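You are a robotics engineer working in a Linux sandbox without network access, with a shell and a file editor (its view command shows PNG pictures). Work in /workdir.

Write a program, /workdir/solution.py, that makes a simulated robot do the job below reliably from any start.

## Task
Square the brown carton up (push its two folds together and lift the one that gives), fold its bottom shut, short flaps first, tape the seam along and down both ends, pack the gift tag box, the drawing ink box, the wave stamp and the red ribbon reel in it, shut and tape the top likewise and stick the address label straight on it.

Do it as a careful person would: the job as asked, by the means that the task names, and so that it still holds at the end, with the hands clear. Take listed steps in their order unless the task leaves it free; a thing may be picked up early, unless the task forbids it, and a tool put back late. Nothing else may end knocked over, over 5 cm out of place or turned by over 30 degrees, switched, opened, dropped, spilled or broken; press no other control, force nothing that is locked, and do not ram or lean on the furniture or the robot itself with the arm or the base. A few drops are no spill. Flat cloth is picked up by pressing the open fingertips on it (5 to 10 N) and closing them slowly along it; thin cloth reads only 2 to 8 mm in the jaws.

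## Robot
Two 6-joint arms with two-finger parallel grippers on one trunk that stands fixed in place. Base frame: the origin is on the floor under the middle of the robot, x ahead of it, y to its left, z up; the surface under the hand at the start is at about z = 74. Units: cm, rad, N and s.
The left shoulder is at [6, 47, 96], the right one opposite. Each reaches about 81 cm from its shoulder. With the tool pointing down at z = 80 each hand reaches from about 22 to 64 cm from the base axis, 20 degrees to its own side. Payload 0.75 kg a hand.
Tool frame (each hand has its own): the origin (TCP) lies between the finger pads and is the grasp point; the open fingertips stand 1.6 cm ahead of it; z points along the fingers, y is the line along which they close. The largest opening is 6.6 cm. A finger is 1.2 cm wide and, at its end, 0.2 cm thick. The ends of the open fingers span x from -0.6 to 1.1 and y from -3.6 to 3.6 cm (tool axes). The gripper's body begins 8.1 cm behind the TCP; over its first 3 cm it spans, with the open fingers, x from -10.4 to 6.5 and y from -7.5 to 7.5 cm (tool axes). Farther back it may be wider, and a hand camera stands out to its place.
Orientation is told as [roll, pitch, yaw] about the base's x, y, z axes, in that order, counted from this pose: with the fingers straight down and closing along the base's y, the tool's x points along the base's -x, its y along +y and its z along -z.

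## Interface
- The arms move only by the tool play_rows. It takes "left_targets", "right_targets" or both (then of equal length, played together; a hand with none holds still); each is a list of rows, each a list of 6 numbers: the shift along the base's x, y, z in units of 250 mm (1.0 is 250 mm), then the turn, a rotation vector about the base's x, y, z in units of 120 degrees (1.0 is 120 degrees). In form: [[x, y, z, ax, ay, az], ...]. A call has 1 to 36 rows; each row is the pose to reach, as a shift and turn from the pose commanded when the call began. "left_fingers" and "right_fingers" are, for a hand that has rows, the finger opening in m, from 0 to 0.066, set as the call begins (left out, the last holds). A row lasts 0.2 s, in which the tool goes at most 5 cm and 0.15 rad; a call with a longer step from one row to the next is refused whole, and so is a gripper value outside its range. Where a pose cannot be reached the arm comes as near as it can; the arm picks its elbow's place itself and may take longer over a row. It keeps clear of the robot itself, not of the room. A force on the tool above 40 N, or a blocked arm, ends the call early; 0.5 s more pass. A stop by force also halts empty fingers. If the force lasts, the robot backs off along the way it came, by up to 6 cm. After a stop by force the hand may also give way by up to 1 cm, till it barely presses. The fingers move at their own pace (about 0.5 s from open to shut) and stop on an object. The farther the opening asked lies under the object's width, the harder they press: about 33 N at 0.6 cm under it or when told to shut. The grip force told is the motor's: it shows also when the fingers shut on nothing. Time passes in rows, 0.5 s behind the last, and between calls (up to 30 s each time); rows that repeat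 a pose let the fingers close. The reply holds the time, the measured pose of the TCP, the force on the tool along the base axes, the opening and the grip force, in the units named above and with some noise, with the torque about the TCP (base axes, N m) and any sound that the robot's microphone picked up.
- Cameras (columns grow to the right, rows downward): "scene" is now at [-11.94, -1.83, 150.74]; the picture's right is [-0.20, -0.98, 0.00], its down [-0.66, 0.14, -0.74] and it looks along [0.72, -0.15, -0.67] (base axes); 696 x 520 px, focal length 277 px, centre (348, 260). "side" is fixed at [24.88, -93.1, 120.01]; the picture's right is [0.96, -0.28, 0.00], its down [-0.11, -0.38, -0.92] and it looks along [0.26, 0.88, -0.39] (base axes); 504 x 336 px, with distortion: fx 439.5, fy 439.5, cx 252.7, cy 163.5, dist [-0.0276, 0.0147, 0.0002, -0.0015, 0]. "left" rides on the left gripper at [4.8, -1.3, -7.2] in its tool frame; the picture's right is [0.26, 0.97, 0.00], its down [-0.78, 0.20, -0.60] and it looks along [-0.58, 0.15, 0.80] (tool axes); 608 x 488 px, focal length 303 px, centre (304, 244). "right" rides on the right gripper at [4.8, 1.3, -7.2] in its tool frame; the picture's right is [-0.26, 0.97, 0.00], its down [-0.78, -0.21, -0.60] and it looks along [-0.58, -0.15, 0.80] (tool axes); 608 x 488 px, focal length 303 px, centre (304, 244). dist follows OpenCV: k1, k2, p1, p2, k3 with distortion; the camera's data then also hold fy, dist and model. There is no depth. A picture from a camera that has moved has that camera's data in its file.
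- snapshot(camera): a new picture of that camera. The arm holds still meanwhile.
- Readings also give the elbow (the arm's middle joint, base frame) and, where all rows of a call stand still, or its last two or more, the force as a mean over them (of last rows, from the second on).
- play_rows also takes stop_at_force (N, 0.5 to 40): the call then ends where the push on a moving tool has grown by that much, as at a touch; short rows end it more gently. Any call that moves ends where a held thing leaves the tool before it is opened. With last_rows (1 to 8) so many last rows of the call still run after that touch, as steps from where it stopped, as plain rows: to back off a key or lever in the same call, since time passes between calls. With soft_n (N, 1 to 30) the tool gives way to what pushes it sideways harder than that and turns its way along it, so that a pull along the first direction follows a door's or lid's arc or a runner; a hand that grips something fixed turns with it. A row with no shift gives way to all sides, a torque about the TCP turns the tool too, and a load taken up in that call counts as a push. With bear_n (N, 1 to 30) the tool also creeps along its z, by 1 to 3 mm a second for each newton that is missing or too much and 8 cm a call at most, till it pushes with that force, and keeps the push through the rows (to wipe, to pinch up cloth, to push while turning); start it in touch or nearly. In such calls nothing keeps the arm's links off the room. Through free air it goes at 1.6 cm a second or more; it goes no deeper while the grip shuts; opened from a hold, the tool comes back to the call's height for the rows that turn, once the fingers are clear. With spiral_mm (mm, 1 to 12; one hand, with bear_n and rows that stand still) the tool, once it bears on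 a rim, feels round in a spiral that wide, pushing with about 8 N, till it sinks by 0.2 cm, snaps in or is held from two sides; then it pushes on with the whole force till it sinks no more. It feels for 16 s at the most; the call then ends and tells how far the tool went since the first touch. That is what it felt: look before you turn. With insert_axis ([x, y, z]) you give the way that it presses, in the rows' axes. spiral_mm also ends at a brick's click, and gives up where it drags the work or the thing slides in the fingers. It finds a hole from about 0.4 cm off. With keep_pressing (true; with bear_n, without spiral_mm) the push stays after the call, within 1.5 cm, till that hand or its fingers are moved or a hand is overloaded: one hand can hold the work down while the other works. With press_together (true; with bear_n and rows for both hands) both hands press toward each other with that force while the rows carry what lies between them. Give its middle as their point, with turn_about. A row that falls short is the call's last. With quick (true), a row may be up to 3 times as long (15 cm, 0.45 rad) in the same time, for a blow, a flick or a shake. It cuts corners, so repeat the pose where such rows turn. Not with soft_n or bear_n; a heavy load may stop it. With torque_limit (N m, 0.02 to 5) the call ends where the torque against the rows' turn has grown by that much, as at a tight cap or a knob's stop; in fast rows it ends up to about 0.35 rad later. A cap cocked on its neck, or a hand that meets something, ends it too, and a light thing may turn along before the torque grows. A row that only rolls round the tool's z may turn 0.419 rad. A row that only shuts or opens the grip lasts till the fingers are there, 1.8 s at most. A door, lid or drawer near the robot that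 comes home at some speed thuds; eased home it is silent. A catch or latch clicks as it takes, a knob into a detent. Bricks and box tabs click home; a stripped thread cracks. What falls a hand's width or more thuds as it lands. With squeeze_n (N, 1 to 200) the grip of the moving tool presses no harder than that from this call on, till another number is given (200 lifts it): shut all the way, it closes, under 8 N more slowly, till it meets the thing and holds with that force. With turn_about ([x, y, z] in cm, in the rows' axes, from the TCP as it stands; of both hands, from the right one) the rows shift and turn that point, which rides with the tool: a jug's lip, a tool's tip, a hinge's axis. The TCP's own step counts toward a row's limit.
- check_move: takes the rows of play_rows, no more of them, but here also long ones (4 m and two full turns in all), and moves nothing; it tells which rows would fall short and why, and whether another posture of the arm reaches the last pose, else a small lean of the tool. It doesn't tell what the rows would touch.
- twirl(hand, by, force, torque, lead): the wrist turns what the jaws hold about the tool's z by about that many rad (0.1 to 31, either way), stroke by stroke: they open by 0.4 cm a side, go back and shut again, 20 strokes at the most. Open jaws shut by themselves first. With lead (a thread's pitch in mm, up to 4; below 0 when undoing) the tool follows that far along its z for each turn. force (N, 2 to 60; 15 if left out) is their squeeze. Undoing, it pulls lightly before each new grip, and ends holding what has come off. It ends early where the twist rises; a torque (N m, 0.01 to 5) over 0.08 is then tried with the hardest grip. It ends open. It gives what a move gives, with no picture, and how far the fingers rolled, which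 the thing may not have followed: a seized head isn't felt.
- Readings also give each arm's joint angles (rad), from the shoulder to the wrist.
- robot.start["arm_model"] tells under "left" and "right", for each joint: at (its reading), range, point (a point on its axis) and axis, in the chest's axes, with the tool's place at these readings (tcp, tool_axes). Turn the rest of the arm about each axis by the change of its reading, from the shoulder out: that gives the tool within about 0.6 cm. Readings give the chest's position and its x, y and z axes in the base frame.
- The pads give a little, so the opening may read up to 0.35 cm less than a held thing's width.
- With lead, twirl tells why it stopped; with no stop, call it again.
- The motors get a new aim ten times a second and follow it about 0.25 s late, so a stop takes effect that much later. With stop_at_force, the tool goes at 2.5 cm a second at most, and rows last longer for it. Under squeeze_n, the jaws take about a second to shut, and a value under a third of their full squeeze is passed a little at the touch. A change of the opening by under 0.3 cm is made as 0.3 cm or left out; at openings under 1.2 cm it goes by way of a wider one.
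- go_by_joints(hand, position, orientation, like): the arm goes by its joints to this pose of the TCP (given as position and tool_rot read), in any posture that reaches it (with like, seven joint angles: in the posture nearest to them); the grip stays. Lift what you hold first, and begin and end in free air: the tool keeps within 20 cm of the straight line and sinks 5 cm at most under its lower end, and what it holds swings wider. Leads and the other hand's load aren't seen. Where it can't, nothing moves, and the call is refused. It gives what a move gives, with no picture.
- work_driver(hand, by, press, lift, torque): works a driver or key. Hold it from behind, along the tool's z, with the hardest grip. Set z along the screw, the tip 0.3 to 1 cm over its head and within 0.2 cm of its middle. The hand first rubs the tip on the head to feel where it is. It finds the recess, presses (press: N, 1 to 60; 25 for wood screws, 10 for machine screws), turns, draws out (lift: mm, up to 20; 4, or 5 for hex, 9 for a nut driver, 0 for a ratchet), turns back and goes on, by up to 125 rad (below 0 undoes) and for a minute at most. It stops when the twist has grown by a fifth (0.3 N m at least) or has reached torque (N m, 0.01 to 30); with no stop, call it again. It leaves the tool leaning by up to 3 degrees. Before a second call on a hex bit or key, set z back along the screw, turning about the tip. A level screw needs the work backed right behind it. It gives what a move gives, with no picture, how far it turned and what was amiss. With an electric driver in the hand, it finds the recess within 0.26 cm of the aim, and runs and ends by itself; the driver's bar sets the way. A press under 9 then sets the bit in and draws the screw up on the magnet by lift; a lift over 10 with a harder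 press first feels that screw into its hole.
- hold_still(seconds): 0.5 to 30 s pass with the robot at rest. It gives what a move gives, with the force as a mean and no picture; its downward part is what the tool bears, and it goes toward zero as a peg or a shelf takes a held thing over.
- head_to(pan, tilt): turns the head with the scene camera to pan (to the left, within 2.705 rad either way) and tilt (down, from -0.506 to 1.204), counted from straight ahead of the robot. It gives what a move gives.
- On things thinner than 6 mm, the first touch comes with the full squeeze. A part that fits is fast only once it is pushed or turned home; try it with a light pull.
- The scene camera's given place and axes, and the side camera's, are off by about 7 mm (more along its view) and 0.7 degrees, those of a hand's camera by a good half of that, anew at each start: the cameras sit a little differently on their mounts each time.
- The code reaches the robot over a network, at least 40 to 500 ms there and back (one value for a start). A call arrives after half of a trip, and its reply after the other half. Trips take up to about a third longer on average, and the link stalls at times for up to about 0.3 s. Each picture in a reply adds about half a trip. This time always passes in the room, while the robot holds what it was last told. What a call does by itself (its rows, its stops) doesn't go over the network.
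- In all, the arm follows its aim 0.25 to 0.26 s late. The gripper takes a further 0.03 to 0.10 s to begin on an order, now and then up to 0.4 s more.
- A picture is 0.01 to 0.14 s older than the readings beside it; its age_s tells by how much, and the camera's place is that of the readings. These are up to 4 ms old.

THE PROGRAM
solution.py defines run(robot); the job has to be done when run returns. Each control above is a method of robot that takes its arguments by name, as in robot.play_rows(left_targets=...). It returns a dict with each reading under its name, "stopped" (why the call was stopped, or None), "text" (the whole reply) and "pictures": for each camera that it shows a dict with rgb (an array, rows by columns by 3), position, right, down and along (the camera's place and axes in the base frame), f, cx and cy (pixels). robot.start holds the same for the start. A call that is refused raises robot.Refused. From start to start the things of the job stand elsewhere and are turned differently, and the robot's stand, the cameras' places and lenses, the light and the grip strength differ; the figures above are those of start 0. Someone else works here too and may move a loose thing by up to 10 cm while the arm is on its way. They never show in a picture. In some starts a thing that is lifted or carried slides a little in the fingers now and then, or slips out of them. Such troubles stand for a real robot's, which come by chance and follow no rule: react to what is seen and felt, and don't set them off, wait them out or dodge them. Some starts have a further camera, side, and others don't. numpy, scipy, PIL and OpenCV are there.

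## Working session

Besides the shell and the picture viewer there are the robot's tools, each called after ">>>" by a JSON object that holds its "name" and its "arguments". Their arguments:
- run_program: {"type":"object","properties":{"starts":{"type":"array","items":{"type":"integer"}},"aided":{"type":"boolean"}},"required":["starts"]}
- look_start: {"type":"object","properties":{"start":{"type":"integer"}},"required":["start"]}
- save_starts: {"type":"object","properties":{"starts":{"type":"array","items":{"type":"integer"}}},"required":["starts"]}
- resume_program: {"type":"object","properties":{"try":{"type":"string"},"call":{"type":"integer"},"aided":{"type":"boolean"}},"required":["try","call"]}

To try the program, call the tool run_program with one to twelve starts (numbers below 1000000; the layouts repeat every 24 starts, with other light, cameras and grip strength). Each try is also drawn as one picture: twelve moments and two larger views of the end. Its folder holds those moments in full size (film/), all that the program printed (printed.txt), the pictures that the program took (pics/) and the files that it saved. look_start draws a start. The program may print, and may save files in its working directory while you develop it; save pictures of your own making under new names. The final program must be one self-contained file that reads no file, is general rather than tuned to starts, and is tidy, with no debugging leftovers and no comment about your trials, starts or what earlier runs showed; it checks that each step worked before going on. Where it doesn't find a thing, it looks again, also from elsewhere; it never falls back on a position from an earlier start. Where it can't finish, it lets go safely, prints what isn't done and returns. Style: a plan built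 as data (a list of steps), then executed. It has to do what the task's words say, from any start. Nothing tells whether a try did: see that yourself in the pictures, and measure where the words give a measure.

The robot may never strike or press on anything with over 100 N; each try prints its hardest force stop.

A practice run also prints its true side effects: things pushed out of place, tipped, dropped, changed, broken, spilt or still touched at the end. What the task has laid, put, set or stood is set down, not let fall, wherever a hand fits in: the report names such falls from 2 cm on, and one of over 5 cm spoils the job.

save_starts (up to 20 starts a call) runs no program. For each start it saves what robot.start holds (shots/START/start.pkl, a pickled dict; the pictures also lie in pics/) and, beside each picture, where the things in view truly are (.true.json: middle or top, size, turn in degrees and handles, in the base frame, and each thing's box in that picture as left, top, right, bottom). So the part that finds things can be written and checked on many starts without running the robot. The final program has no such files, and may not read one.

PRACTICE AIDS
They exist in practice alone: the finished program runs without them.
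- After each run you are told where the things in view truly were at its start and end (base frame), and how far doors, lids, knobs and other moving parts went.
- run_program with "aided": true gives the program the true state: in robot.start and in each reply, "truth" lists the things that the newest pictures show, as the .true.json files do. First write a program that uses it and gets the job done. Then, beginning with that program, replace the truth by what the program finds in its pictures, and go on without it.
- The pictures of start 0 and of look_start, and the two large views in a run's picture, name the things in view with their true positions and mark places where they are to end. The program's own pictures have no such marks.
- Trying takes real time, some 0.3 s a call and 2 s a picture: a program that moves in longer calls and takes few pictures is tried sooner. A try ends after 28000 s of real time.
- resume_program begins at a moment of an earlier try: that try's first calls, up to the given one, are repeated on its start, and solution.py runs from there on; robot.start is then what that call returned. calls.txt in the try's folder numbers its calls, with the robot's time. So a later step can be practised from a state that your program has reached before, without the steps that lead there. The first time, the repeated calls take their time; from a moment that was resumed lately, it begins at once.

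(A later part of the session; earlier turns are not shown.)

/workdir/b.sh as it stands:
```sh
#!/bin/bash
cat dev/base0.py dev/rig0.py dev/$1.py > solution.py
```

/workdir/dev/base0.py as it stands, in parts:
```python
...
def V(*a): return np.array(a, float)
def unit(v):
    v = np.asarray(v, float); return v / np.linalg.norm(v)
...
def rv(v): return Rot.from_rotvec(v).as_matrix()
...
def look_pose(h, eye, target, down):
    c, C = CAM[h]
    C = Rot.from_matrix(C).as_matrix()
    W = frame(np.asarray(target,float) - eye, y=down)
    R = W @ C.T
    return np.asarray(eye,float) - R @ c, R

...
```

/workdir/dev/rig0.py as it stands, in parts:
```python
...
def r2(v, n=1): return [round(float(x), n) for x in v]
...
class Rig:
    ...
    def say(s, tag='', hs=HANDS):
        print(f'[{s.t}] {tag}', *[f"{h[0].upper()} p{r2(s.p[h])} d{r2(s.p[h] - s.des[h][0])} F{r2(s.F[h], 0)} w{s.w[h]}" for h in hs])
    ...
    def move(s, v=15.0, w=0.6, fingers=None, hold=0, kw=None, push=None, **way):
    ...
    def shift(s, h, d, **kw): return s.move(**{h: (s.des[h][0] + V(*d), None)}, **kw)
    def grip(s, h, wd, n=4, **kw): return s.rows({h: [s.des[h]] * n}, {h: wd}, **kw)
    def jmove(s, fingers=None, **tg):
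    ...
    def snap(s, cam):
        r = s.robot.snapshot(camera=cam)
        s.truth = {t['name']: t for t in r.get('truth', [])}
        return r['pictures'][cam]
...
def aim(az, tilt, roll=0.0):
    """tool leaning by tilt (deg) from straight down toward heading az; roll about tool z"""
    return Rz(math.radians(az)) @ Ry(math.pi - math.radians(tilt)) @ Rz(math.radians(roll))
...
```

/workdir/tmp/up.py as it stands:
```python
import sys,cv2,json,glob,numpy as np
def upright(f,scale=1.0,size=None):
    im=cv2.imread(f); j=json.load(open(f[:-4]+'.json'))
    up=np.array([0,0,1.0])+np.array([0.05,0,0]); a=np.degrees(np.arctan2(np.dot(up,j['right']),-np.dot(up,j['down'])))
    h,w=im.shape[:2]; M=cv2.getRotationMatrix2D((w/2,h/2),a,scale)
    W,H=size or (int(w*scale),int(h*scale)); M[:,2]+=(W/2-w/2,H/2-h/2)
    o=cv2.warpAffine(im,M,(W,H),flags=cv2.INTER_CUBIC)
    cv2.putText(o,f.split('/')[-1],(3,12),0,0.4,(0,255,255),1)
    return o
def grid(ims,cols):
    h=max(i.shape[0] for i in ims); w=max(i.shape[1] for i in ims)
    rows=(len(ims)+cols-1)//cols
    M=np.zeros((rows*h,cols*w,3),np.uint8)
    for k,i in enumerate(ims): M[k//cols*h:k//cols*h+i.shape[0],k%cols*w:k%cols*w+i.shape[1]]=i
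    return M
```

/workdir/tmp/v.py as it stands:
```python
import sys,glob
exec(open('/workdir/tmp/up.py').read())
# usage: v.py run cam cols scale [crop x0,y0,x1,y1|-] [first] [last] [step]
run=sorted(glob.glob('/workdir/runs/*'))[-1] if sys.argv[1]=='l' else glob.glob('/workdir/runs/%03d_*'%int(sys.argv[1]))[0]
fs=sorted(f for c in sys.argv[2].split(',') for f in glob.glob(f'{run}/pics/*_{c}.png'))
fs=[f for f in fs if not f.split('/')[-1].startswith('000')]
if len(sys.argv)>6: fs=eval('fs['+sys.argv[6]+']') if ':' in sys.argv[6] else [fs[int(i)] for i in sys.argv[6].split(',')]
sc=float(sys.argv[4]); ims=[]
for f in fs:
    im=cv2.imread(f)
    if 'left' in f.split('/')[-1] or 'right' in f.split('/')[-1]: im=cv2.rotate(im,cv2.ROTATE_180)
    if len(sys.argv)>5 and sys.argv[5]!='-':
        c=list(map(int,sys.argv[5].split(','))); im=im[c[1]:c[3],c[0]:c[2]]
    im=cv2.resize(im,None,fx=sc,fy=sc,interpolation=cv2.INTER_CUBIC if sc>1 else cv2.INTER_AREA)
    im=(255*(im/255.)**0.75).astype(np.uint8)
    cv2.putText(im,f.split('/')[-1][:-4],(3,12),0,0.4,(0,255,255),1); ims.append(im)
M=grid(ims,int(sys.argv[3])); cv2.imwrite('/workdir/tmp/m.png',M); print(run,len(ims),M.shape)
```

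>>> {"name": "resume_program", "arguments": {"try": "014_start3", "call": 39, "aided": true}}

```text
start 3: the program ran to its end; ended at 87 s after 33 calls; force stops 0; side effects: carton is still touched; picture: runs/015_start3/film.png
truly, at the start (base frame, cm): brown carton middle [44.0, -13.2, 74.2], turned -66.0 degrees; gift tag box middle [34.9, 10.6, 75.5], turned -77.0 degrees; brown carton inside top [39.9, -15.0, 81.3], turned -66.0 degrees; drawing ink box middle [36.0, 21.9, 76.7], turned 27.0 degrees; wave stamp middle [53.1, 9.3, 75.3], turned -143.0 degrees; red ribbon reel middle [55.3, 19.8, 75.2], turned -104.0 degrees; address label middle [64.1, 14.3, 81.5], turned -85.0 degrees; brown carton left bottom flap middle [35.2, -13.8, 74.8], turned to 0.0 degrees (shut 90.0, open 0.0); brown carton left wall middle [42.8, -10.5, 74.8], turned to 2.0 degrees (shut 90.0, open 0.0); brown carton front bottom flap middle [36.1, -16.7, 74.2], turned to 0.0 degrees (shut 90.0, open 0.0); brown carton left top flap middle [50.3, -7.1, 74.8], turned to 0.0 degrees (shut 90.0, open 0.0); brown carton front top flap middle [51.9, -9.7, 74.2], turned to 0.0 degrees (shut 90.0, open 0.0); brown carton back bottom flap middle [41.7, -29.5, 75.1], turned to 0.0 degrees (shut 90.0, open 0.0); brown carton back wall middle [49.6, -26.0, 75.1], turned to 178.0 degrees (shut 90.0, open 0.0); brown carton back top flap middle [57.5, -22.6, 75.1], turned to 0.0 degrees (shut 90.0, open 0.0); blue tape gun middle [54.5, -46.7, 76.9], turned 22.0 degrees
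truly, at the end (base frame, cm): brown carton middle [44.3, -13.6, 74.2], turned -67.0 degrees; gift tag box middle [34.9, 10.6, 75.5], turned -77.0 degrees; brown carton inside top [40.2, -15.4, 81.3], turned -67.0 degrees; drawing ink box middle [36.0, 21.9, 76.7], turned 27.0 degrees; wave stamp middle [53.1, 9.3, 75.3], turned -143.0 degrees; red ribbon reel middle [55.3, 19.8, 75.2], turned -104.0 degrees; address label middle [64.1, 14.3, 81.5], turned -85.0 degrees; brown carton left wall middle [42.9, -10.4, 77.0], turned to 20.5 degrees (shut 90.0, open 0.0); brown carton right wall middle [50.9, -28.9, 76.6], turned to 20.5 degrees (shut 90.0, open 0.0); brown carton left bottom flap middle [35.3, -13.7, 77.0], turned to 0.0 degrees (shut 90.0, open 0.0); brown carton left top flap middle [50.5, -7.1, 77.0], turned to 0.0 degrees (shut 90.0, open 0.0); brown carton right bottom flap middle [43.3, -32.2, 76.6], turned to -0.0 degrees (shut 90.0, open 0.0); brown carton right top flap middle [58.5, -25.6, 76.6], turned to -0.0 degrees (shut 90.0, open 0.0); brown carton back wall middle [49.5, -25.7, 79.5], turned to 159.6 degrees (shut 90.0, open 0.0); brown carton front bottom flap middle [36.4, -17.1, 74.2], turned to 0.1 degrees (shut 90.0, open 0.0); brown carton front top flap middle [52.2, -10.2, 74.2], turned to 0.0 degrees (shut 90.0, open 0.0)
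truly, parts that move: brown carton left bottom flap turns from 90 (shut) to 0 (open) degrees: 0 at the start, 0 to 0 on the way, 0 at the end; brown carton left wall turns from 90 (shut) to 0 (open) degrees: 2 at the start, 2 to 58.2 on the way, 20.5 at the end; brown carton front bottom flap turns from 90 (shut) to 0 (open) degrees: 0 at the start, 0 to 0.1 on the way, 0.1 at the end; brown carton left top flap turns from 90 (shut) to 0 (open) degrees: 0 at the start, 0 to 0 on the way, 0 at the end; brown carton front top flap turns from 90 (shut) to 0 (open) degrees: 0 at the start, 0 to 0 on the way, 0 at the end; brown carton back bottom flap turns from 90 (shut) to 0 (open) degrees: 0 at the start, 0 to 0 on the way, 0 at the end; brown carton back wall turns from 90 (shut) to 0 (open) degrees: 178 at the start, 121.8 to 178 on the way, 159.6 at the end; brown carton back top flap turns from 90 (shut) to 0 (open) degrees: 0 at the start, 0 to 0 on the way, 0 at the end
resumed from /workdir/runs/014_start3/states.pkl 51.5
[53.2] 15 ([11.5], [([44.3, -13.8, 74.6], 1)]) L p[40.0, -3.8, 76.3] d[0.1, -0.2, 0.3] F[-9.0, 13.0, 2.0] w0.0 R p[54.0, -37.2, 79.2] d[-0.0, -0.5, -0.1] F[10.0, -8.0, -4.0] w1.2
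[55.7] 30 ([9.7], [([44.3, -13.7, 75.6], 7)]) L p[40.1, -3.7, 76.2] d[0.1, -0.1, 0.2] F[-4.0, 6.0, -1.0] w0.0 R p[53.7, -36.7, 82.5] d[0.3, -1.3, -0.2] F[9.0, -6.0, -2.0] w1.2
[58.2] 45 ([9.7], [([44.1, -13.4, 76.4], 13)]) L p[39.9, -3.5, 76.0] d[0.0, 0.1, -0.0] F[-6.0, 10.0, 4.0] w0.0 R p[53.1, -35.8, 85.7] d[0.6, -2.4, 0.1] F[10.0, -7.0, 0.0] w1.2
[60.7] 60 ([58.2], [([44.3, -13.6, 74.2], 0)]) L p[40.0, -3.5, 75.8] d[0.0, 0.2, -0.2] F[-2.0, 6.0, 0.0] w0.0 R p[51.5, -31.2, 87.5] d[0.1, -0.6, -0.3] F[8.0, -2.0, 0.0] w1.27
[62.7] 50 ([45.5], [([44.2, -13.6, 74.6], 2)]) L p[39.9, -3.5, 75.8] d[0.0, 0.1, -0.2] F[-3.0, 6.0, 2.0] w0.0 R p[52.2, -33.0, 86.9] d[-0.1, -0.2, 0.1] F[-5.0, -1.0, 0.0] w1.27
[64.6] 40 ([35.7], [([44.3, -13.6, 74.6], 3)]) L p[40.0, -3.5, 75.9] d[0.0, 0.1, -0.1] F[-3.0, 4.0, 1.0] w0.0 R p[53.1, -34.4, 85.2] d[0.0, -0.0, 0.2] F[-5.0, -1.0, 0.0] w1.3
[66.5] 30 ([20.5], [([44.3, -13.6, 74.2], 0)]) L p[40.0, -3.5, 75.9] d[0.0, 0.1, -0.1] F[-2.0, 3.0, 0.0] w0.0 R p[53.7, -35.6, 83.2] d[0.1, 0.1, 0.2] F[-6.0, 0.0, 2.0] w1.3
[68.4] 20 ([20.5], [([44.3, -13.6, 74.2], 0)]) L p[40.0, -3.5, 75.9] d[0.1, 0.1, -0.1] F[-2.0, 2.0, 1.0] w0.0 R p[54.0, -36.5, 80.8] d[0.0, 0.2, 0.2] F[-6.0, -0.0, 2.0] w1.3
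[70.3] 10 ([20.5], [([44.3, -13.6, 74.2], 0)]) L p[40.0, -3.6, 75.9] d[0.0, 0.0, -0.1] F[-1.0, 1.0, 0.0] w0.0 R p[54.2, -37.3, 78.5] d[-0.1, 0.1, 0.2] F[-6.0, -0.0, 2.0] w1.3
([20.5], [([44.3, -13.6, 74.2], 0)])
([20.5], [([44.3, -13.6, 74.2], 0)])
([20.5], [([44.3, -13.6, 74.2], 0)])
```

```bash
cd /workdir; for r in runs/00[3-9]* runs/010*; do echo $r $(ls $r/pics/*.png | wc -l) $(ls $r/pics/*.png | xargs -n1 basename | sed 's/.png//' | tr '\n' ' ' | cut -c1-300); done; python3 tmp/v.py 15 side 3 1.0 100,60,460,260 0:6
```

```text
runs/003_start9 12 000_left 000_right 000_scene 000_side 002_right 004_right 006_right 008_right 011_right 013_right 015_left 018_left
runs/004_start9 14 000_left 000_right 000_scene 000_side 004_right 009_right 014_right 019_right 024_right 029_right 034_right 039_right 044_right 049_right
runs/005_start9 9 000_left 000_right 000_scene 000_side 003_side 006_side 011_left 012_right 013_side
runs/006_start9 29 000_left 000_right 000_scene 000_side 006_left 007_right 008_side 010_side 012_side 015_side 017_side 019_side 020_scene 022_side 023_scene 025_side 026_scene 028_side 029_scene 031_side 032_scene 034_side 035_scene 037_side 038_scene 040_side 041_scene 044_side 045_scene
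runs/007_start16 35 000_left 000_right 000_scene 000_side 004_left 006_left 009_left 011_left 012_scene 018_scene 019_left 020_right 022_scene 024_scene 026_scene 028_scene 030_scene 033_scene 039_scene 040_left 041_right 043_scene 045_scene 047_scene 049_scene 051_scene 054_scene 060_scene 061_left 062_right 064_scene
runs/008_start3 31 000_left 000_right 000_scene 000_side 002_scene 008_scene 009_left 010_right 012_scene 014_scene 016_scene 018_scene 020_scene 023_scene 029_scene 030_left 031_right 033_scene 035_scene 037_scene 039_scene 041_scene 044_scene 050_scene 051_left 052_right 054_scene 056_scene 058_scene 060_scene 062_s
runs/009_start11 49 000_left 000_right 000_scene 000_side 002_scene 007_left 009_left 012_left 017_left 020_left 022_left 028_left 031_left 033_left 039_left 042_left 045_left 051_left 053_left 056_left 061_left 064_left 067_left 072_left 074_left 076_left 082_left 086_right 088_right 090_right 095_right 099_right 101_
runs/009_start9 49 000_left 000_right 000_scene 000_side 002_scene 007_left 009_left 012_left 017_left 019_left 022_left 027_left 030_left 032_left 037_left 040_left 042_left 047_left 050_left 053_left 058_left 061_left 064_left 069_left 071_left 074_left 079_left 083_right 087_right 089_right 094_right 096_right 099_
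runs/010_start3 10 000_left 000_right 000_scene 000_side 008_right 012_right 013_scene 014_side 016_scene 021_scene
/workdir/runs/015_start3 6 (400, 1080, 3)
```

View /workdir/tmp/m.png

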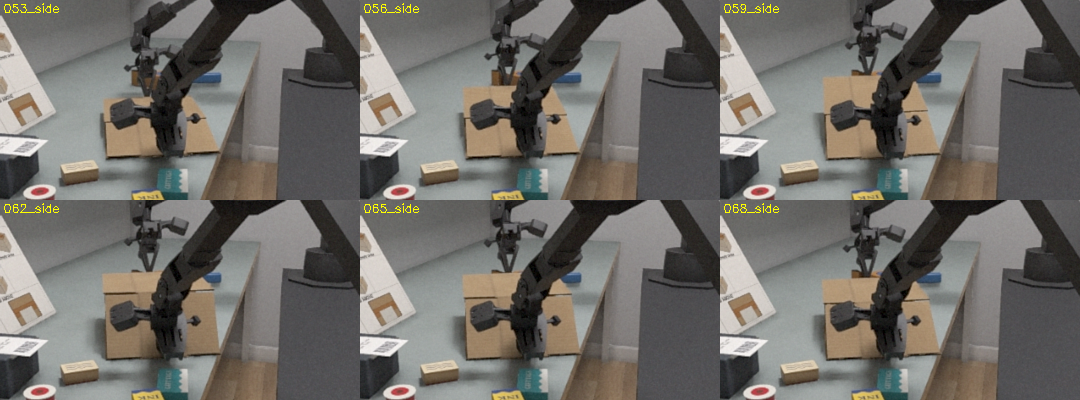

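```bash
cd /workdir; python3 tmp/v.py 4 right 3 0.75 - 0:9; cp tmp/m.png tmp/m2.png; python3 tmp/v.py 10 right 2 1.0 - 0:2
```

```text
/workdir/runs/004_start9 9 (1098, 1368, 3)
/workdir/runs/010_start3 2 (488, 1216, 3)
```

View /workdir/tmp/m2.png

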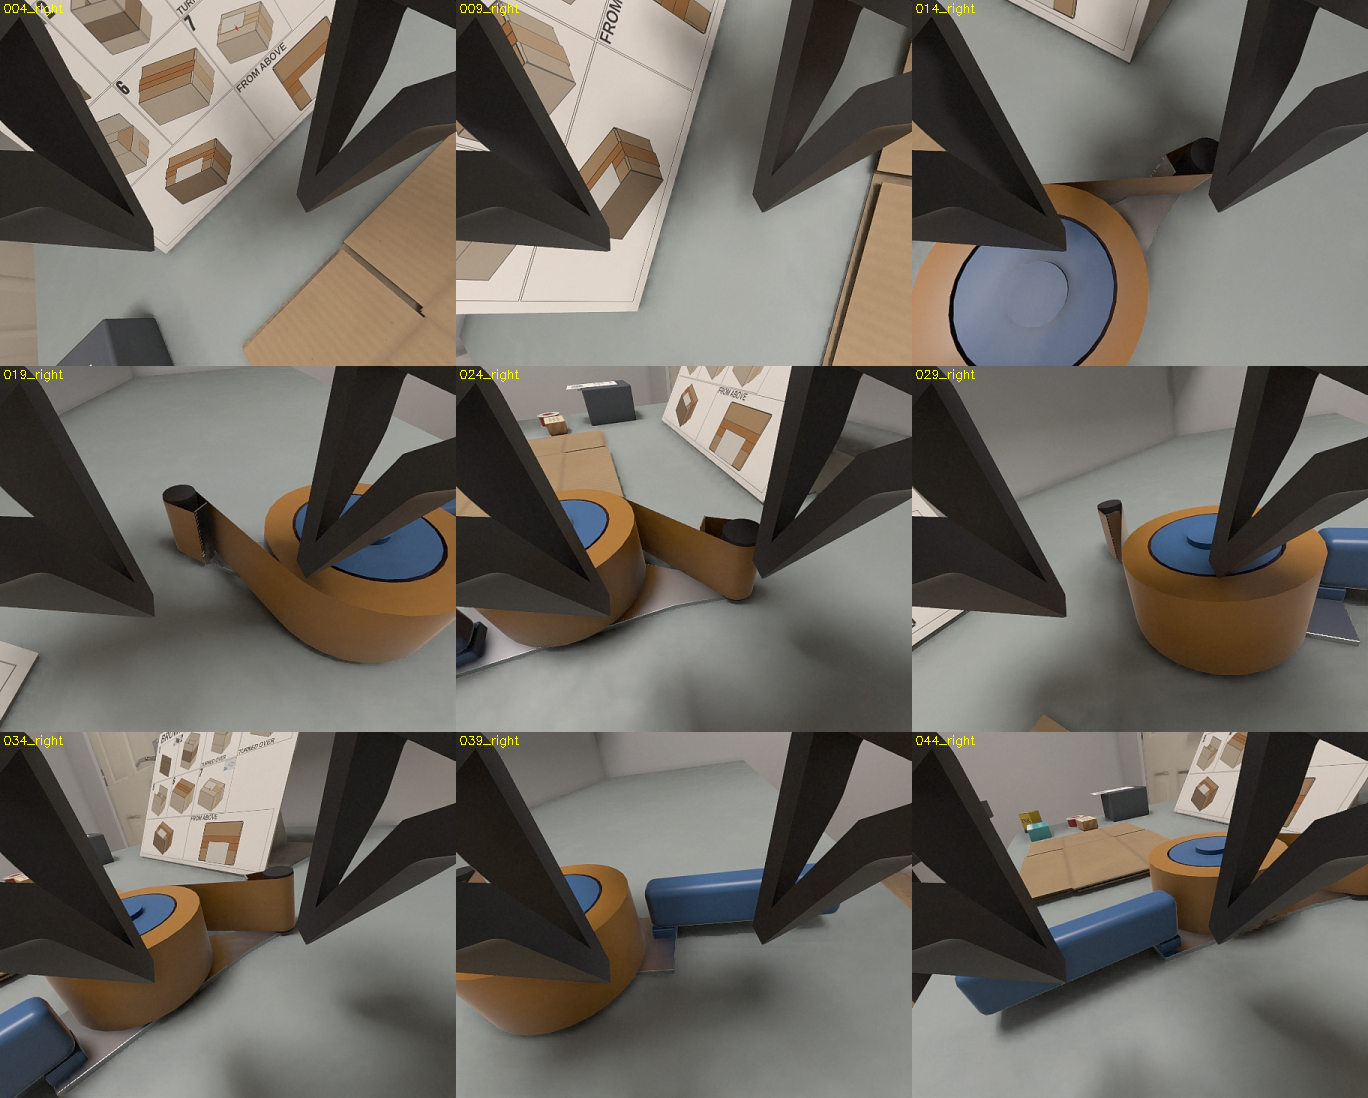

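View /workdir/tmp/m.png

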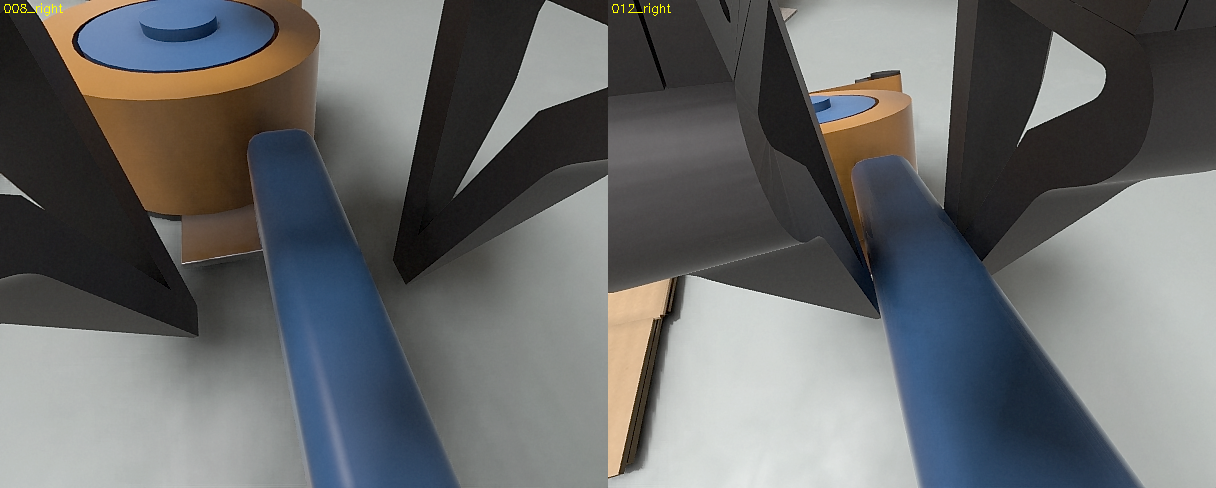

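```bash
cd /workdir; cat >> dev/rig0.py <<'E'
Z=V(0,0,1)
def gunpose(g, cams=('scene',)):
    for c in cams:
        g.snap(c)
        if 'blue tape gun' in g.truth: break
    else: return None
    t=g.truth['blue tape gun']; H=V(*t['handles'][0]); d=V(*t['centre'])-H
    from scipy.optimize import least_squares
    def res(x):
        G=rv(x); yaw=math.degrees(math.atan2(G[1,0],G[0,0]))
        return [*(G@V(9.37,1.8,0)-d)*5, math.degrees(math.acos(np.clip(G[2,2],-1,1)))-t['tilt'], ((yaw-t['yaw']+180)%360-180)*math.hypot(G[0,0],G[1,0])*.5]
    S=min((least_squares(res,Rot.random(random_state=i).as_rotvec()) for i in range(12)),key=lambda r:r.cost)
    return H,rv(S.x)
def inhand(g,tag='',cams=('scene','side','right')):
    r=gunpose(g,cams)
    if r is None: print(tag,'gun unseen'); return
    H,G=r; M=g.R['right'].T@G
    print(tag,'tcp in gun',r2(G.T@(g.p['right']-H)),'beta',round(math.degrees(math.atan2(-M[2,2],M[2,0]))),'skew',r2(np.degrees([M[1,0],M[1,2]]),0),'X',r2(G[:,0],2),'F',r2(g.F['right']),'T',r2(g.T['right'],2),'w',g.w['right'])
    return H,G
E
cat > dev/e1.py <<'E'
def run(robot):
    g=Rig(robot)
    H,G=gunpose(g); az=math.degrees(math.atan2(G[1,0],G[0,0])); print(H,az)
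    for X,tilt in ((4.5,30),(4.5,0)):
        R=aim(az,tilt); p=H+G[:,0]*X-Z*.6
        g.jmove(right=(p-R[:,2]*7,R),fingers={'right':5}); g.move(right=(p,R),v=6,hold=1); inhand(g,'at')
        g.grip('right',0); inhand(g,'shut')
        g.shift('right',(0,0,4),v=5,hold=2); inhand(g,'up4')
        g.shift('right',(0,0,8),v=5,hold=2); inhand(g,'up12'); g.snap('right')
        g.shift('right',(0,0,8),v=5,hold=8); inhand(g,'up20'); g.snap('right'); g.snap('side')
        g.shift('right',(0,0,-19.5),v=5,hold=2); inhand(g,'down')
        g.grip('right',5); g.move(right=(p-R[:,2]*7,R),v=8); H,G=gunpose(g); az=math.degrees(math.atan2(G[1,0],G[0,0]))
E
./b.sh e1
```

```text
(no output)
```

>>> {"name": "resume_program", "arguments": {"try": "010_start3", "call": 29, "aided": true}}

```text
start 3: the program ran to its end; ended at 83 s after 39 calls; force stops 0; side effects: none; picture: runs/016_start3/film.png
truly, at the start (base frame, cm): brown carton middle [44.0, -13.2, 74.2], turned -66.0 degrees; gift tag box middle [34.9, 10.6, 75.5], turned -77.0 degrees; brown carton inside top [39.9, -15.0, 81.3], turned -66.0 degrees; drawing ink box middle [36.0, 21.9, 76.7], turned 27.0 degrees; wave stamp middle [53.1, 9.3, 75.3], turned -143.0 degrees; red ribbon reel middle [55.3, 19.8, 75.2], turned -104.0 degrees; address label middle [64.1, 14.3, 81.5], turned -85.0 degrees; brown carton left bottom flap middle [35.2, -13.8, 74.8], turned to 0.0 degrees (shut 90.0, open 0.0); brown carton left wall middle [42.8, -10.5, 74.8], turned to 2.0 degrees (shut 90.0, open 0.0); brown carton front bottom flap middle [36.1, -16.7, 74.2], turned to 0.0 degrees (shut 90.0, open 0.0); brown carton left top flap middle [50.3, -7.1, 74.8], turned to 0.0 degrees (shut 90.0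, open 0.0); brown carton front top flap middle [51.9, -9.7, 74.2], turned to 0.0 degrees (shut 90.0, open 0.0); brown carton back bottom flap middle [41.7, -29.5, 75.1], turned to 0.0 degrees (shut 90.0, open 0.0); brown carton back wall middle [49.6, -26.0, 75.1], turned to 178.0 degrees (shut 90.0, open 0.0); brown carton back top flap middle [57.5, -22.6, 75.1], turned to 0.0 degrees (shut 90.0, open 0.0); blue tape gun middle [54.5, -46.7, 76.9], turned 22.0 degrees
truly, at the end (base frame, cm): brown carton middle [44.0, -13.2, 74.2], turned -66.0 degrees; gift tag box middle [34.9, 10.6, 75.5], turned -77.0 degrees; brown carton inside top [39.9, -15.0, 81.3], turned -66.0 degrees; drawing ink box middle [36.0, 21.9, 76.7], turned 27.0 degrees; wave stamp middle [53.1, 9.3, 75.3], turned -143.0 degrees; red ribbon reel middle [55.3, 19.8, 75.2], turned -104.0 degrees; address label middle [64.1, 14.3, 81.5], turned -85.0 degrees; blue tape gun middle [50.6, -62.3, 76.9], turned 23.0 degrees; brown carton left top flap middle [50.3, -7.1, 74.8], turned to 0.0 degrees (shut 90.0, open 0.0); brown carton left wall middle [42.8, -10.5, 74.8], turned to 2.0 degrees (shut 90.0, open 0.0); brown carton front top flap middle [51.9, -9.7, 74.2], turned to 0.0 degrees (shut 90.0, open 0.0); label feeder middle [66.7, 14.5, 77.7], turned -85.0 degrees; brown carton left bottom flap middle [35.2, -13.8, 74.8], turned to 0.0 degrees (shut 90.0, open 0.0); brown carton front bottom flap middle [36.1, -16.7, 74.2], turned to 0.0 degrees (shut 90.0, open 0.0); brown carton back bottom flap middle [41.7, -29.5, 75.1], turned to 0.0 degrees (shut 90.0, open 0.0); brown carton back wall middle [49.6, -26.0, 75.1], turned to 178.0 degrees (shut 90.0, open 0.0)
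truly, parts that move: brown carton left bottom flap turns from 90 (shut) to 0 (open) degrees: 0 at the start, 0 to 0 on the way, 0 at the end; brown carton left wall turns from 90 (shut) to 0 (open) degrees: 2 at the start, 2 to 2 on the way, 2 at the end; brown carton front bottom flap turns from 90 (shut) to 0 (open) degrees: 0 at the start, 0 to 0 on the way, 0 at the end; brown carton left top flap turns from 90 (shut) to 0 (open) degrees: 0 at the start, 0 to 0 on the way, 0 at the end; brown carton front top flap turns from 90 (shut) to 0 (open) degrees: 0 at the start, 0 to 0 on the way, 0 at the end; brown carton back bottom flap turns from 90 (shut) to 0 (open) degrees: 0 at the start, 0 to 0 on the way, 0 at the end; brown carton back wall turns from 90 (shut) to 0 (open) degrees: 178 at the start, 178 to 178 on the way, 178 at the end; brown carton back top flap turns from 90 (shut) to 0 (open) degrees: 0 at the start, 0 to 0 on the way, 0 at the end
resumed from /workdir/runs/010_start3/states.pkl 37.4
[ 43.3 -69.   76.9] 22.11001123935578
at tcp in gun [4.4, 0.2, -0.6] beta 60 skew [0.0, -0.0] X [0.93, 0.38, -0.0] F [-2.2, 1.5, 2.6] T [0.1, 0.01, 0.08] w 4.94
shut tcp in gun [4.4, -0.7, -0.6] beta 60 skew [-0.0, -0.0] X [0.93, 0.36, 0.0] F [-1.7, 0.7, 2.7] T [0.08, 0.04, -0.05] w 2.18
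up4 tcp in gun [4.3, -0.6, -0.6] beta 54 skew [1.0, 2.0] X [0.91, 0.4, -0.12] F [3.1, -1.8, -8.7] T [-0.25, 0.19, -0.05] w 2.18
up12 tcp in gun [4.4, -0.4, -0.6] beta 54 skew [1.0, 4.0] X [0.91, 0.4, -0.13] F [2.1, 0.3, -7.3] T [-0.23, 0.15, -0.08] w 2.18
up20 tcp in gun [4.4, -0.3, -0.5] beta 54 skew [1.0, 4.0] X [0.91, 0.39, -0.13] F [1.2, -0.8, -7.3] T [-0.21, 0.14, -0.09] w 2.18
down tcp in gun [4.3, -0.7, -0.5] beta 59 skew [2.0, 1.0] X [0.91, 0.42, -0.03] F [-1.3, -0.3, 1.5] T [0.03, -0.21, 0.16] w 2.18
at tcp in gun [4.4, 0.1, -0.7] beta 90 skew [0.0, -0.0] X [0.91, 0.4, -0.0] F [-0.8, -0.2, 2.2] T [0.07, 0.14, 0.03] w 4.99
shut tcp in gun [4.4, -0.2, -0.7] beta 90 skew [-1.0, -0.0] X [0.92, 0.39, -0.0] F [-2.2, 0.4, 4.4] T [-0.06, -0.05, -0.04] w 2.21
up4 tcp in gun [4.3, -0.1, -0.6] beta 83 skew [1.0, 3.0] X [0.9, 0.42, -0.15] F [1.9, -1.4, -7.3] T [-0.23, 0.05, -0.01] w 2.16
up12 tcp in gun [4.0, -0.0, -0.5] beta 55 skew [0.0, 1.0] X [0.73, 0.34, -0.59] F [1.0, -0.3, -7.9] T [-0.26, 0.08, 0.01] w 2.16
up20 tcp in gun [3.9, -0.0, -0.4] beta 51 skew [-0.0, -3.0] X [0.7, 0.31, -0.64] F [2.0, -0.2, -7.4] T [-0.23, 0.09, 0.02] w 2.16
down tcp in gun [4.4, -0.2, -0.5] beta 87 skew [1.0, -1.0] X [0.91, 0.41, -0.05] F [0.4, -0.7, 0.2] T [0.02, -0.15, -0.04] w 2.16
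```

```bash
cd /workdir; python3 tmp/v.py 16 right,side 3 0.75 - 0:6
```

```text
/workdir/runs/016_start3 6 (732, 1368, 3)
```

View /workdir/tmp/m.png

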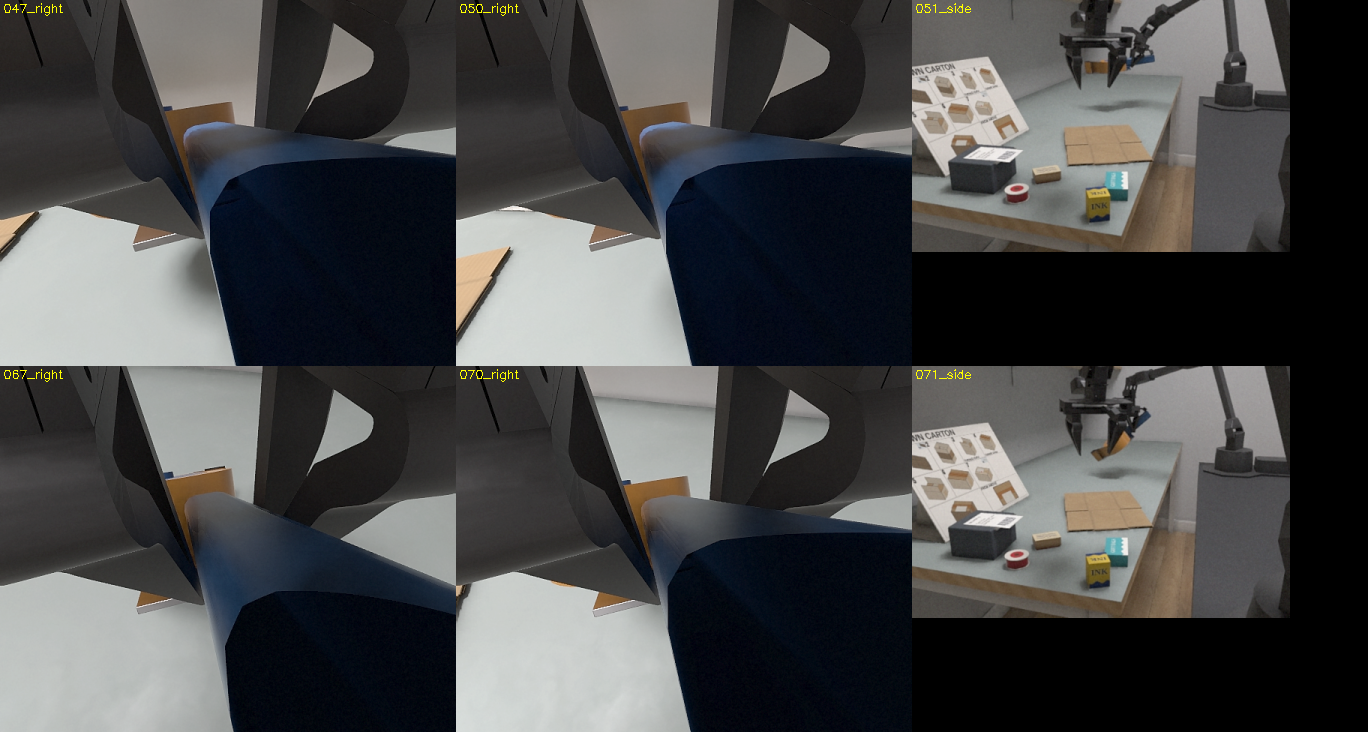

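```bash
cd /workdir; tail -n 9 runs/015_start3/calls.txt; cat >> dev/rig0.py <<'E'
def wall(g):
    g.snap('scene'); t=g.truth
    a=[t[k]['now'] for k in ('brown carton left wall','brown carton right wall') if k in t]+[180-t[k]['now'] for k in ('brown carton back wall',) if k in t]
    return a[0], [(t[k]['centre'],t[k]['yaw'],t[k].get('tilt')) for k in ('brown carton',) if k in t]
E
cat > dev/e1.py <<'E'
def run(robot):
    g=Rig(robot)
    az=113; u=V(math.cos(math.radians(az)),math.sin(math.radians(az)),0)
    B=V(44.3,-13.6,74.35)-u*10; A=B+20*u
    def C(th): th=math.radians(th); return B+14*(-u*math.cos(th)+Z*math.sin(th))
    def off(th): return Z*.3+u*np.interp(th,[20,50,90,140],[1.2,.4,-.5,-1.2])
    R=aim(az,50,-90)
    g.move(right=[(C(20)-u*5+Z*1.5,None),(C(20)-u*4+Z*1,R)],fingers={'right':2.5},v=6)
    g.move(right=(C(20)+off(20)+Z*.3,R),v=3); g.say(str(wall(g))); g.snap('side')
    def go(ths,f,left=True):
        d=unit(A-C(ths[-1])); kw=dict(left=g.des['left']) if left else {}
        g.move(right=[(C(t)+off(t),None) for t in ths],v=4,push={'right':d*f,**({'left':-u*f*.7} if left else {})},**kw); g.say(f'{ths[-1]} {wall(g)}',['right']); g.snap('side')
    go((20,22),7); go((30,40),6); go((50,60),5); go((70,78),4)
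    g.move(left=(g.p['left']+u*1+Z*.5,None),push={'left':0*Z},v=3); print(wall(g))
    g.move(left=(g.p['left']+u*9+Z*12,None),v=10)
    go((85,90),4,0); go((100,110),4,0); go((120,130),4,0)
    for t in (120,110,100,90,80,70):
        g.move(right=(C(t)+off(t)+unit(C(t)-B)*.7,None),v=4,push={'right':0*Z}); g.say(f'{t} {wall(g)}',['right'])
    g.shift('right',-u*3+Z*5); print(wall(g)); g.snap('side')
E
./b.sh e1
```

```text
64 70.3 s play_rows
65 70.4 s snapshot
66 70.5 s snapshot
67 76.0 s hold_still
68 76.1 s snapshot
69 81.7 s hold_still
70 81.7 s snapshot
71 87.3 s hold_still
72 87.3 s snapshot
```

>>> {"name": "resume_program", "arguments": {"try": "015_start3", "call": 64, "aided": true}}

```text
start 3: the program ran to its end; ended at 100 s after 43 calls; force stops 0; side effects: none; picture: runs/017_start3/film.png
truly, at the start (base frame, cm): brown carton middle [44.0, -13.2, 74.2], turned -66.0 degrees; gift tag box middle [34.9, 10.6, 75.5], turned -77.0 degrees; brown carton inside top [39.9, -15.0, 81.3], turned -66.0 degrees; drawing ink box middle [36.0, 21.9, 76.7], turned 27.0 degrees; wave stamp middle [53.1, 9.3, 75.3], turned -143.0 degrees; red ribbon reel middle [55.3, 19.8, 75.2], turned -104.0 degrees; address label middle [64.1, 14.3, 81.5], turned -85.0 degrees; brown carton left bottom flap middle [35.2, -13.8, 74.8], turned to 0.0 degrees (shut 90.0, open 0.0); brown carton left wall middle [42.8, -10.5, 74.8], turned to 2.0 degrees (shut 90.0, open 0.0); brown carton front bottom flap middle [36.1, -16.7, 74.2], turned to 0.0 degrees (shut 90.0, open 0.0); brown carton left top flap middle [50.3, -7.1, 74.8], turned to 0.0 degrees (shut 90.0, open 0.0); brown carton front top flap middle [51.9, -9.7, 74.2], turned to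 0.0 degrees (shut 90.0, open 0.0); brown carton back bottom flap middle [41.7, -29.5, 75.1], turned to 0.0 degrees (shut 90.0, open 0.0); brown carton back wall middle [49.6, -26.0, 75.1], turned to 178.0 degrees (shut 90.0, open 0.0); brown carton back top flap middle [57.5, -22.6, 75.1], turned to 0.0 degrees (shut 90.0, open 0.0); blue tape gun middle [54.5, -46.7, 76.9], turned 22.0 degrees
truly, at the end (base frame, cm): brown carton middle [43.3, -11.0, 74.2], turned -65.0 degrees; gift tag box middle [34.9, 10.6, 75.5], turned -77.0 degrees; drawing ink box middle [36.0, 21.9, 76.7], turned 27.0 degrees; wave stamp middle [53.1, 9.3, 75.3], turned -143.0 degrees; red ribbon reel middle [55.3, 19.8, 75.2], turned -104.0 degrees; address label middle [64.1, 14.3, 81.5], turned -85.0 degrees; brown carton left wall middle [39.7, -3.1, 81.2], turned to 77.1 degrees (shut 90.0, open 0.0); brown carton right wall middle [48.2, -21.7, 81.2], turned to 77.1 degrees (shut 90.0, open 0.0); brown carton left top flap middle [47.2, 0.3, 81.2], turned to 0.0 degrees (shut 90.0, open 0.0); brown carton left bottom flap middle [32.2, -6.6, 81.2], turned to 0.0 degrees (shut 90.0, open 0.0); brown carton right bottom flap middle [40.7, -25.1, 81.1], turned to -0.0 degrees (shut 90.0, open 0.0); brown carton right top flap middle [55.7, -18.2, 81.1], turned to -0.0 degrees (shut 90.0, open 0.0); brown carton back wall middle [44.6, -13.8, 88.2], turned to 102.9 degrees (shut 90.0, open 0.0); brown carton back bottom flap middle [36.8, -17.4, 88.2], turned to 0.0 degrees (shut 90.0, open 0.0); brown carton back top flap middle [52.5, -10.2, 88.2], turned to 0.0 degrees (shut 90.0, open 0.0); brown carton front top flap middle [51.2, -7.4, 74.2], turned to 0.1 degrees (shut 90.0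, open 0.0)
truly, parts that move: brown carton left bottom flap turns from 90 (shut) to 0 (open) degrees: 0 at the start, 0 to 0 on the way, 0 at the end; brown carton left wall turns from 90 (shut) to 0 (open) degrees: 2 at the start, 2 to 134.3 on the way, 77.1 at the end; brown carton front bottom flap turns from 90 (shut) to 0 (open) degrees: 0 at the start, 0 to 0.1 on the way, 0.1 at the end; brown carton left top flap turns from 90 (shut) to 0 (open) degrees: 0 at the start, 0 to 0 on the way, 0 at the end; brown carton front top flap turns from 90 (shut) to 0 (open) degrees: 0 at the start, 0 to 0.1 on the way, 0.1 at the end; brown carton back bottom flap turns from 90 (shut) to 0 (open) degrees: 0 at the start, 0 to 0 on the way, 0 at the end; brown carton back wall turns from 90 (shut) to 0 (open) degrees: 178 at the start, 45.7 to 178 on the way, 102.9 at the end; brown carton back top flap turns from 90 (shut) to 0 (open) degrees: 0 at the start, 0 to 0 on the way, 0 at the end
resumed from /workdir/runs/015_start3/states.pkl 70.3
[74.5] (21.4, [([44.2, -13.4, 74.2], -67.0, 0)]) L p[40.2, -3.3, 75.8] d[0.3, 0.3, -0.2] F[-3.0, 5.0, 2.0] w0.0 R p[53.7, -37.0, 79.9] d[0.9, -3.2, 0.1] F[10.0, -10.0, 0.0] w2.45
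[75.6] 22 (22.7, [([44.2, -13.3, 74.2], -67.0, 0)]) R p[53.8, -36.7, 80.2] d[0.9, -3.0, 0.3] F[8.0, -14.0, 2.0] w2.42
[77.5] 40 (43.3, [([44.3, -13.4, 74.2], -67.0, 0)]) R p[52.9, -34.3, 84.4] d[0.8, -2.2, 0.7] F[10.0, -10.0, 5.0] w2.47
[79.4] 60 (66.7, [([44.4, -13.4, 74.2], -66.0, 0)]) R p[51.5, -30.1, 87.7] d[0.6, -1.0, 0.9] F[7.0, -6.0, 9.0] w2.54
[81.3] 78 (78.8, [([44.4, -13.5, 74.3], -66.0, 0)]) R p[50.3, -27.5, 88.7] d[0.9, -1.8, 0.3] F[10.0, -7.0, 4.0] w2.47
(84.5, [([44.4, -13.5, 74.2], -66.0, 0)])
[86.3] 90 (99.6, [([44.3, -13.4, 74.2], -66.0, 0)]) R p[48.2, -22.7, 88.8] d[-0.2, 0.5, 0.2] F[8.0, 1.0, 3.0] w2.54
[88.2] 110 (117.3, [([44.1, -13.2, 74.2], -67.0, 0)]) R p[46.2, -18.8, 87.6] d[-0.5, 0.3, -0.2] F[6.0, 0.0, -0.0] w2.52
[90.1] 130 (134.3, [([43.8, -12.3, 74.2], -66.0, 0)]) R p[44.5, -15.1, 85.4] d[-0.6, 0.4, 0.0] F[1.0, -0.0, 3.0] w2.5
[91.6] 120 (119.6, [([43.5, -11.4, 74.2], -66.0, 0)]) R p[45.3, -17.1, 87.0] d[-0.4, -0.2, -0.4] F[0.0, 0.0, -3.0] w2.5
[93.0] 110 (107.2, [([43.3, -11.0, 74.2], -65.0, 0)]) R p[46.5, -19.0, 88.2] d[-0.0, -0.1, -0.3] F[0.0, 1.0, -3.0] w2.5
[94.5] 100 (97.2, [([43.3, -11.0, 74.2], -65.0, 0)]) R p[47.4, -21.1, 88.9] d[-0.1, -0.1, -0.2] F[1.0, -0.0, -3.0] w2.5
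[95.9] 90 (79.4, [([43.3, -11.0, 74.2], -65.0, 0)]) R p[48.4, -23.3, 89.5] d[0.0, -0.0, 0.1] F[-2.0, 0.0, -0.0] w2.5
[97.1] 80 (77.1, [([43.3, -11.0, 74.2], -65.0, 0)]) R p[49.3, -25.5, 89.3] d[-0.1, -0.1, 0.2] F[-5.0, -1.0, 1.0] w2.5
[98.4] 70 (77.1, [([43.3, -11.0, 74.2], -65.0, 0)]) R p[50.2, -27.5, 88.5] d[-0.0, -0.0, 0.0] F[-6.0, 0.0, 0.0] w2.5
(77.1, [([43.3, -11.0, 74.2], -65.0, 0)])
```

```bash
cd /workdir; cat >> dev/rig0.py <<'E'
ROLLER=V(23.5,-3.3,0)
def gunframe(az,lean):
    """roller axis level, travel toward heading az, handle leading by lean (deg) from upright"""
    s=V(math.cos(math.radians(az)),math.sin(math.radians(az)),0); l=math.radians(lean)
    X=-Z*math.cos(l)-s*math.sin(l); Y=-s*math.cos(l)+Z*math.sin(l)
    return np.column_stack([X,Y,np.cross(X,Y)])
def hold_gun(g,H,G):
    g.mem['M']=G.T@g.R['right']; g.mem['tcp']=G.T@(g.p['right']-H)
def gunat(g,r,G):
    return (r+G@(g.mem['tcp']-ROLLER), G@g.mem['M'])
def take_gun(g):
    H,G=gunpose(g); az=math.degrees(math.atan2(G[1,0],G[0,0]))
    R=aim(az,32); p=H+G[:,0]*4.5-Z*.6
    g.jmove(right=(p-R[:,2]*7+Z*3,R),fingers={'right':5}); g.move(right=[(p-R[:,2]*4,R),(p,R)],v=6,hold=1)
    g.mem['gunhome']=(p,R)
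    g.grip('right',0); g.shift('right',(0,0,22),v=8,push={'right':Z*5}); hold_gun(g,*inhand(g,'lifted'))
E
cat > dev/e1.py <<'E'
def run(robot):
    g=Rig(robot)
    take_gun(g)
    az=170; s=V(math.cos(math.radians(az)),math.sin(math.radians(az)),0)
    r=V(55,-48,75.2)
    G=gunframe(az,15)
    g.jmove(right=gunat(g,r+Z*6,G)); hold_gun(g,*inhand(g,'upright'))
    pl,Rl=look_pose('left',V(42,-12,92),V(48,-48,80),-Z); 
    try: g.jmove(left=(pl,Rl),fingers={'left':6.6})
    except Exception as e: print(e)
    def st(tag):
        H,G=inhand(g,tag); print('    roller',r2(H+G@ROLLER),'lag',r2(g.p['right']-g.des['right'][0])); g.snap('left')
    g.move(right=gunat(g,r+Z*1,G),v=5); st('near')
    g.move(right=gunat(g,r,G),v=2,push={'right':Z*0},hold=3); st('down')
    for i in (1,2,3):
        g.move(right=gunat(g,r+s*4*i,G),v=4); st(f'go{i}')
    g.move(right=gunat(g,r+s*14+Z*3,G),v=3,push={'right':Z*5}); st('lift')
    for l in (0,-20,-40):
        G=gunframe(az,l); g.move(right=gunat(g,r+s*14+Z*3,G),v=5); st(f'lean{l}')
E
./b.sh e1
```

```text
(no output)
```

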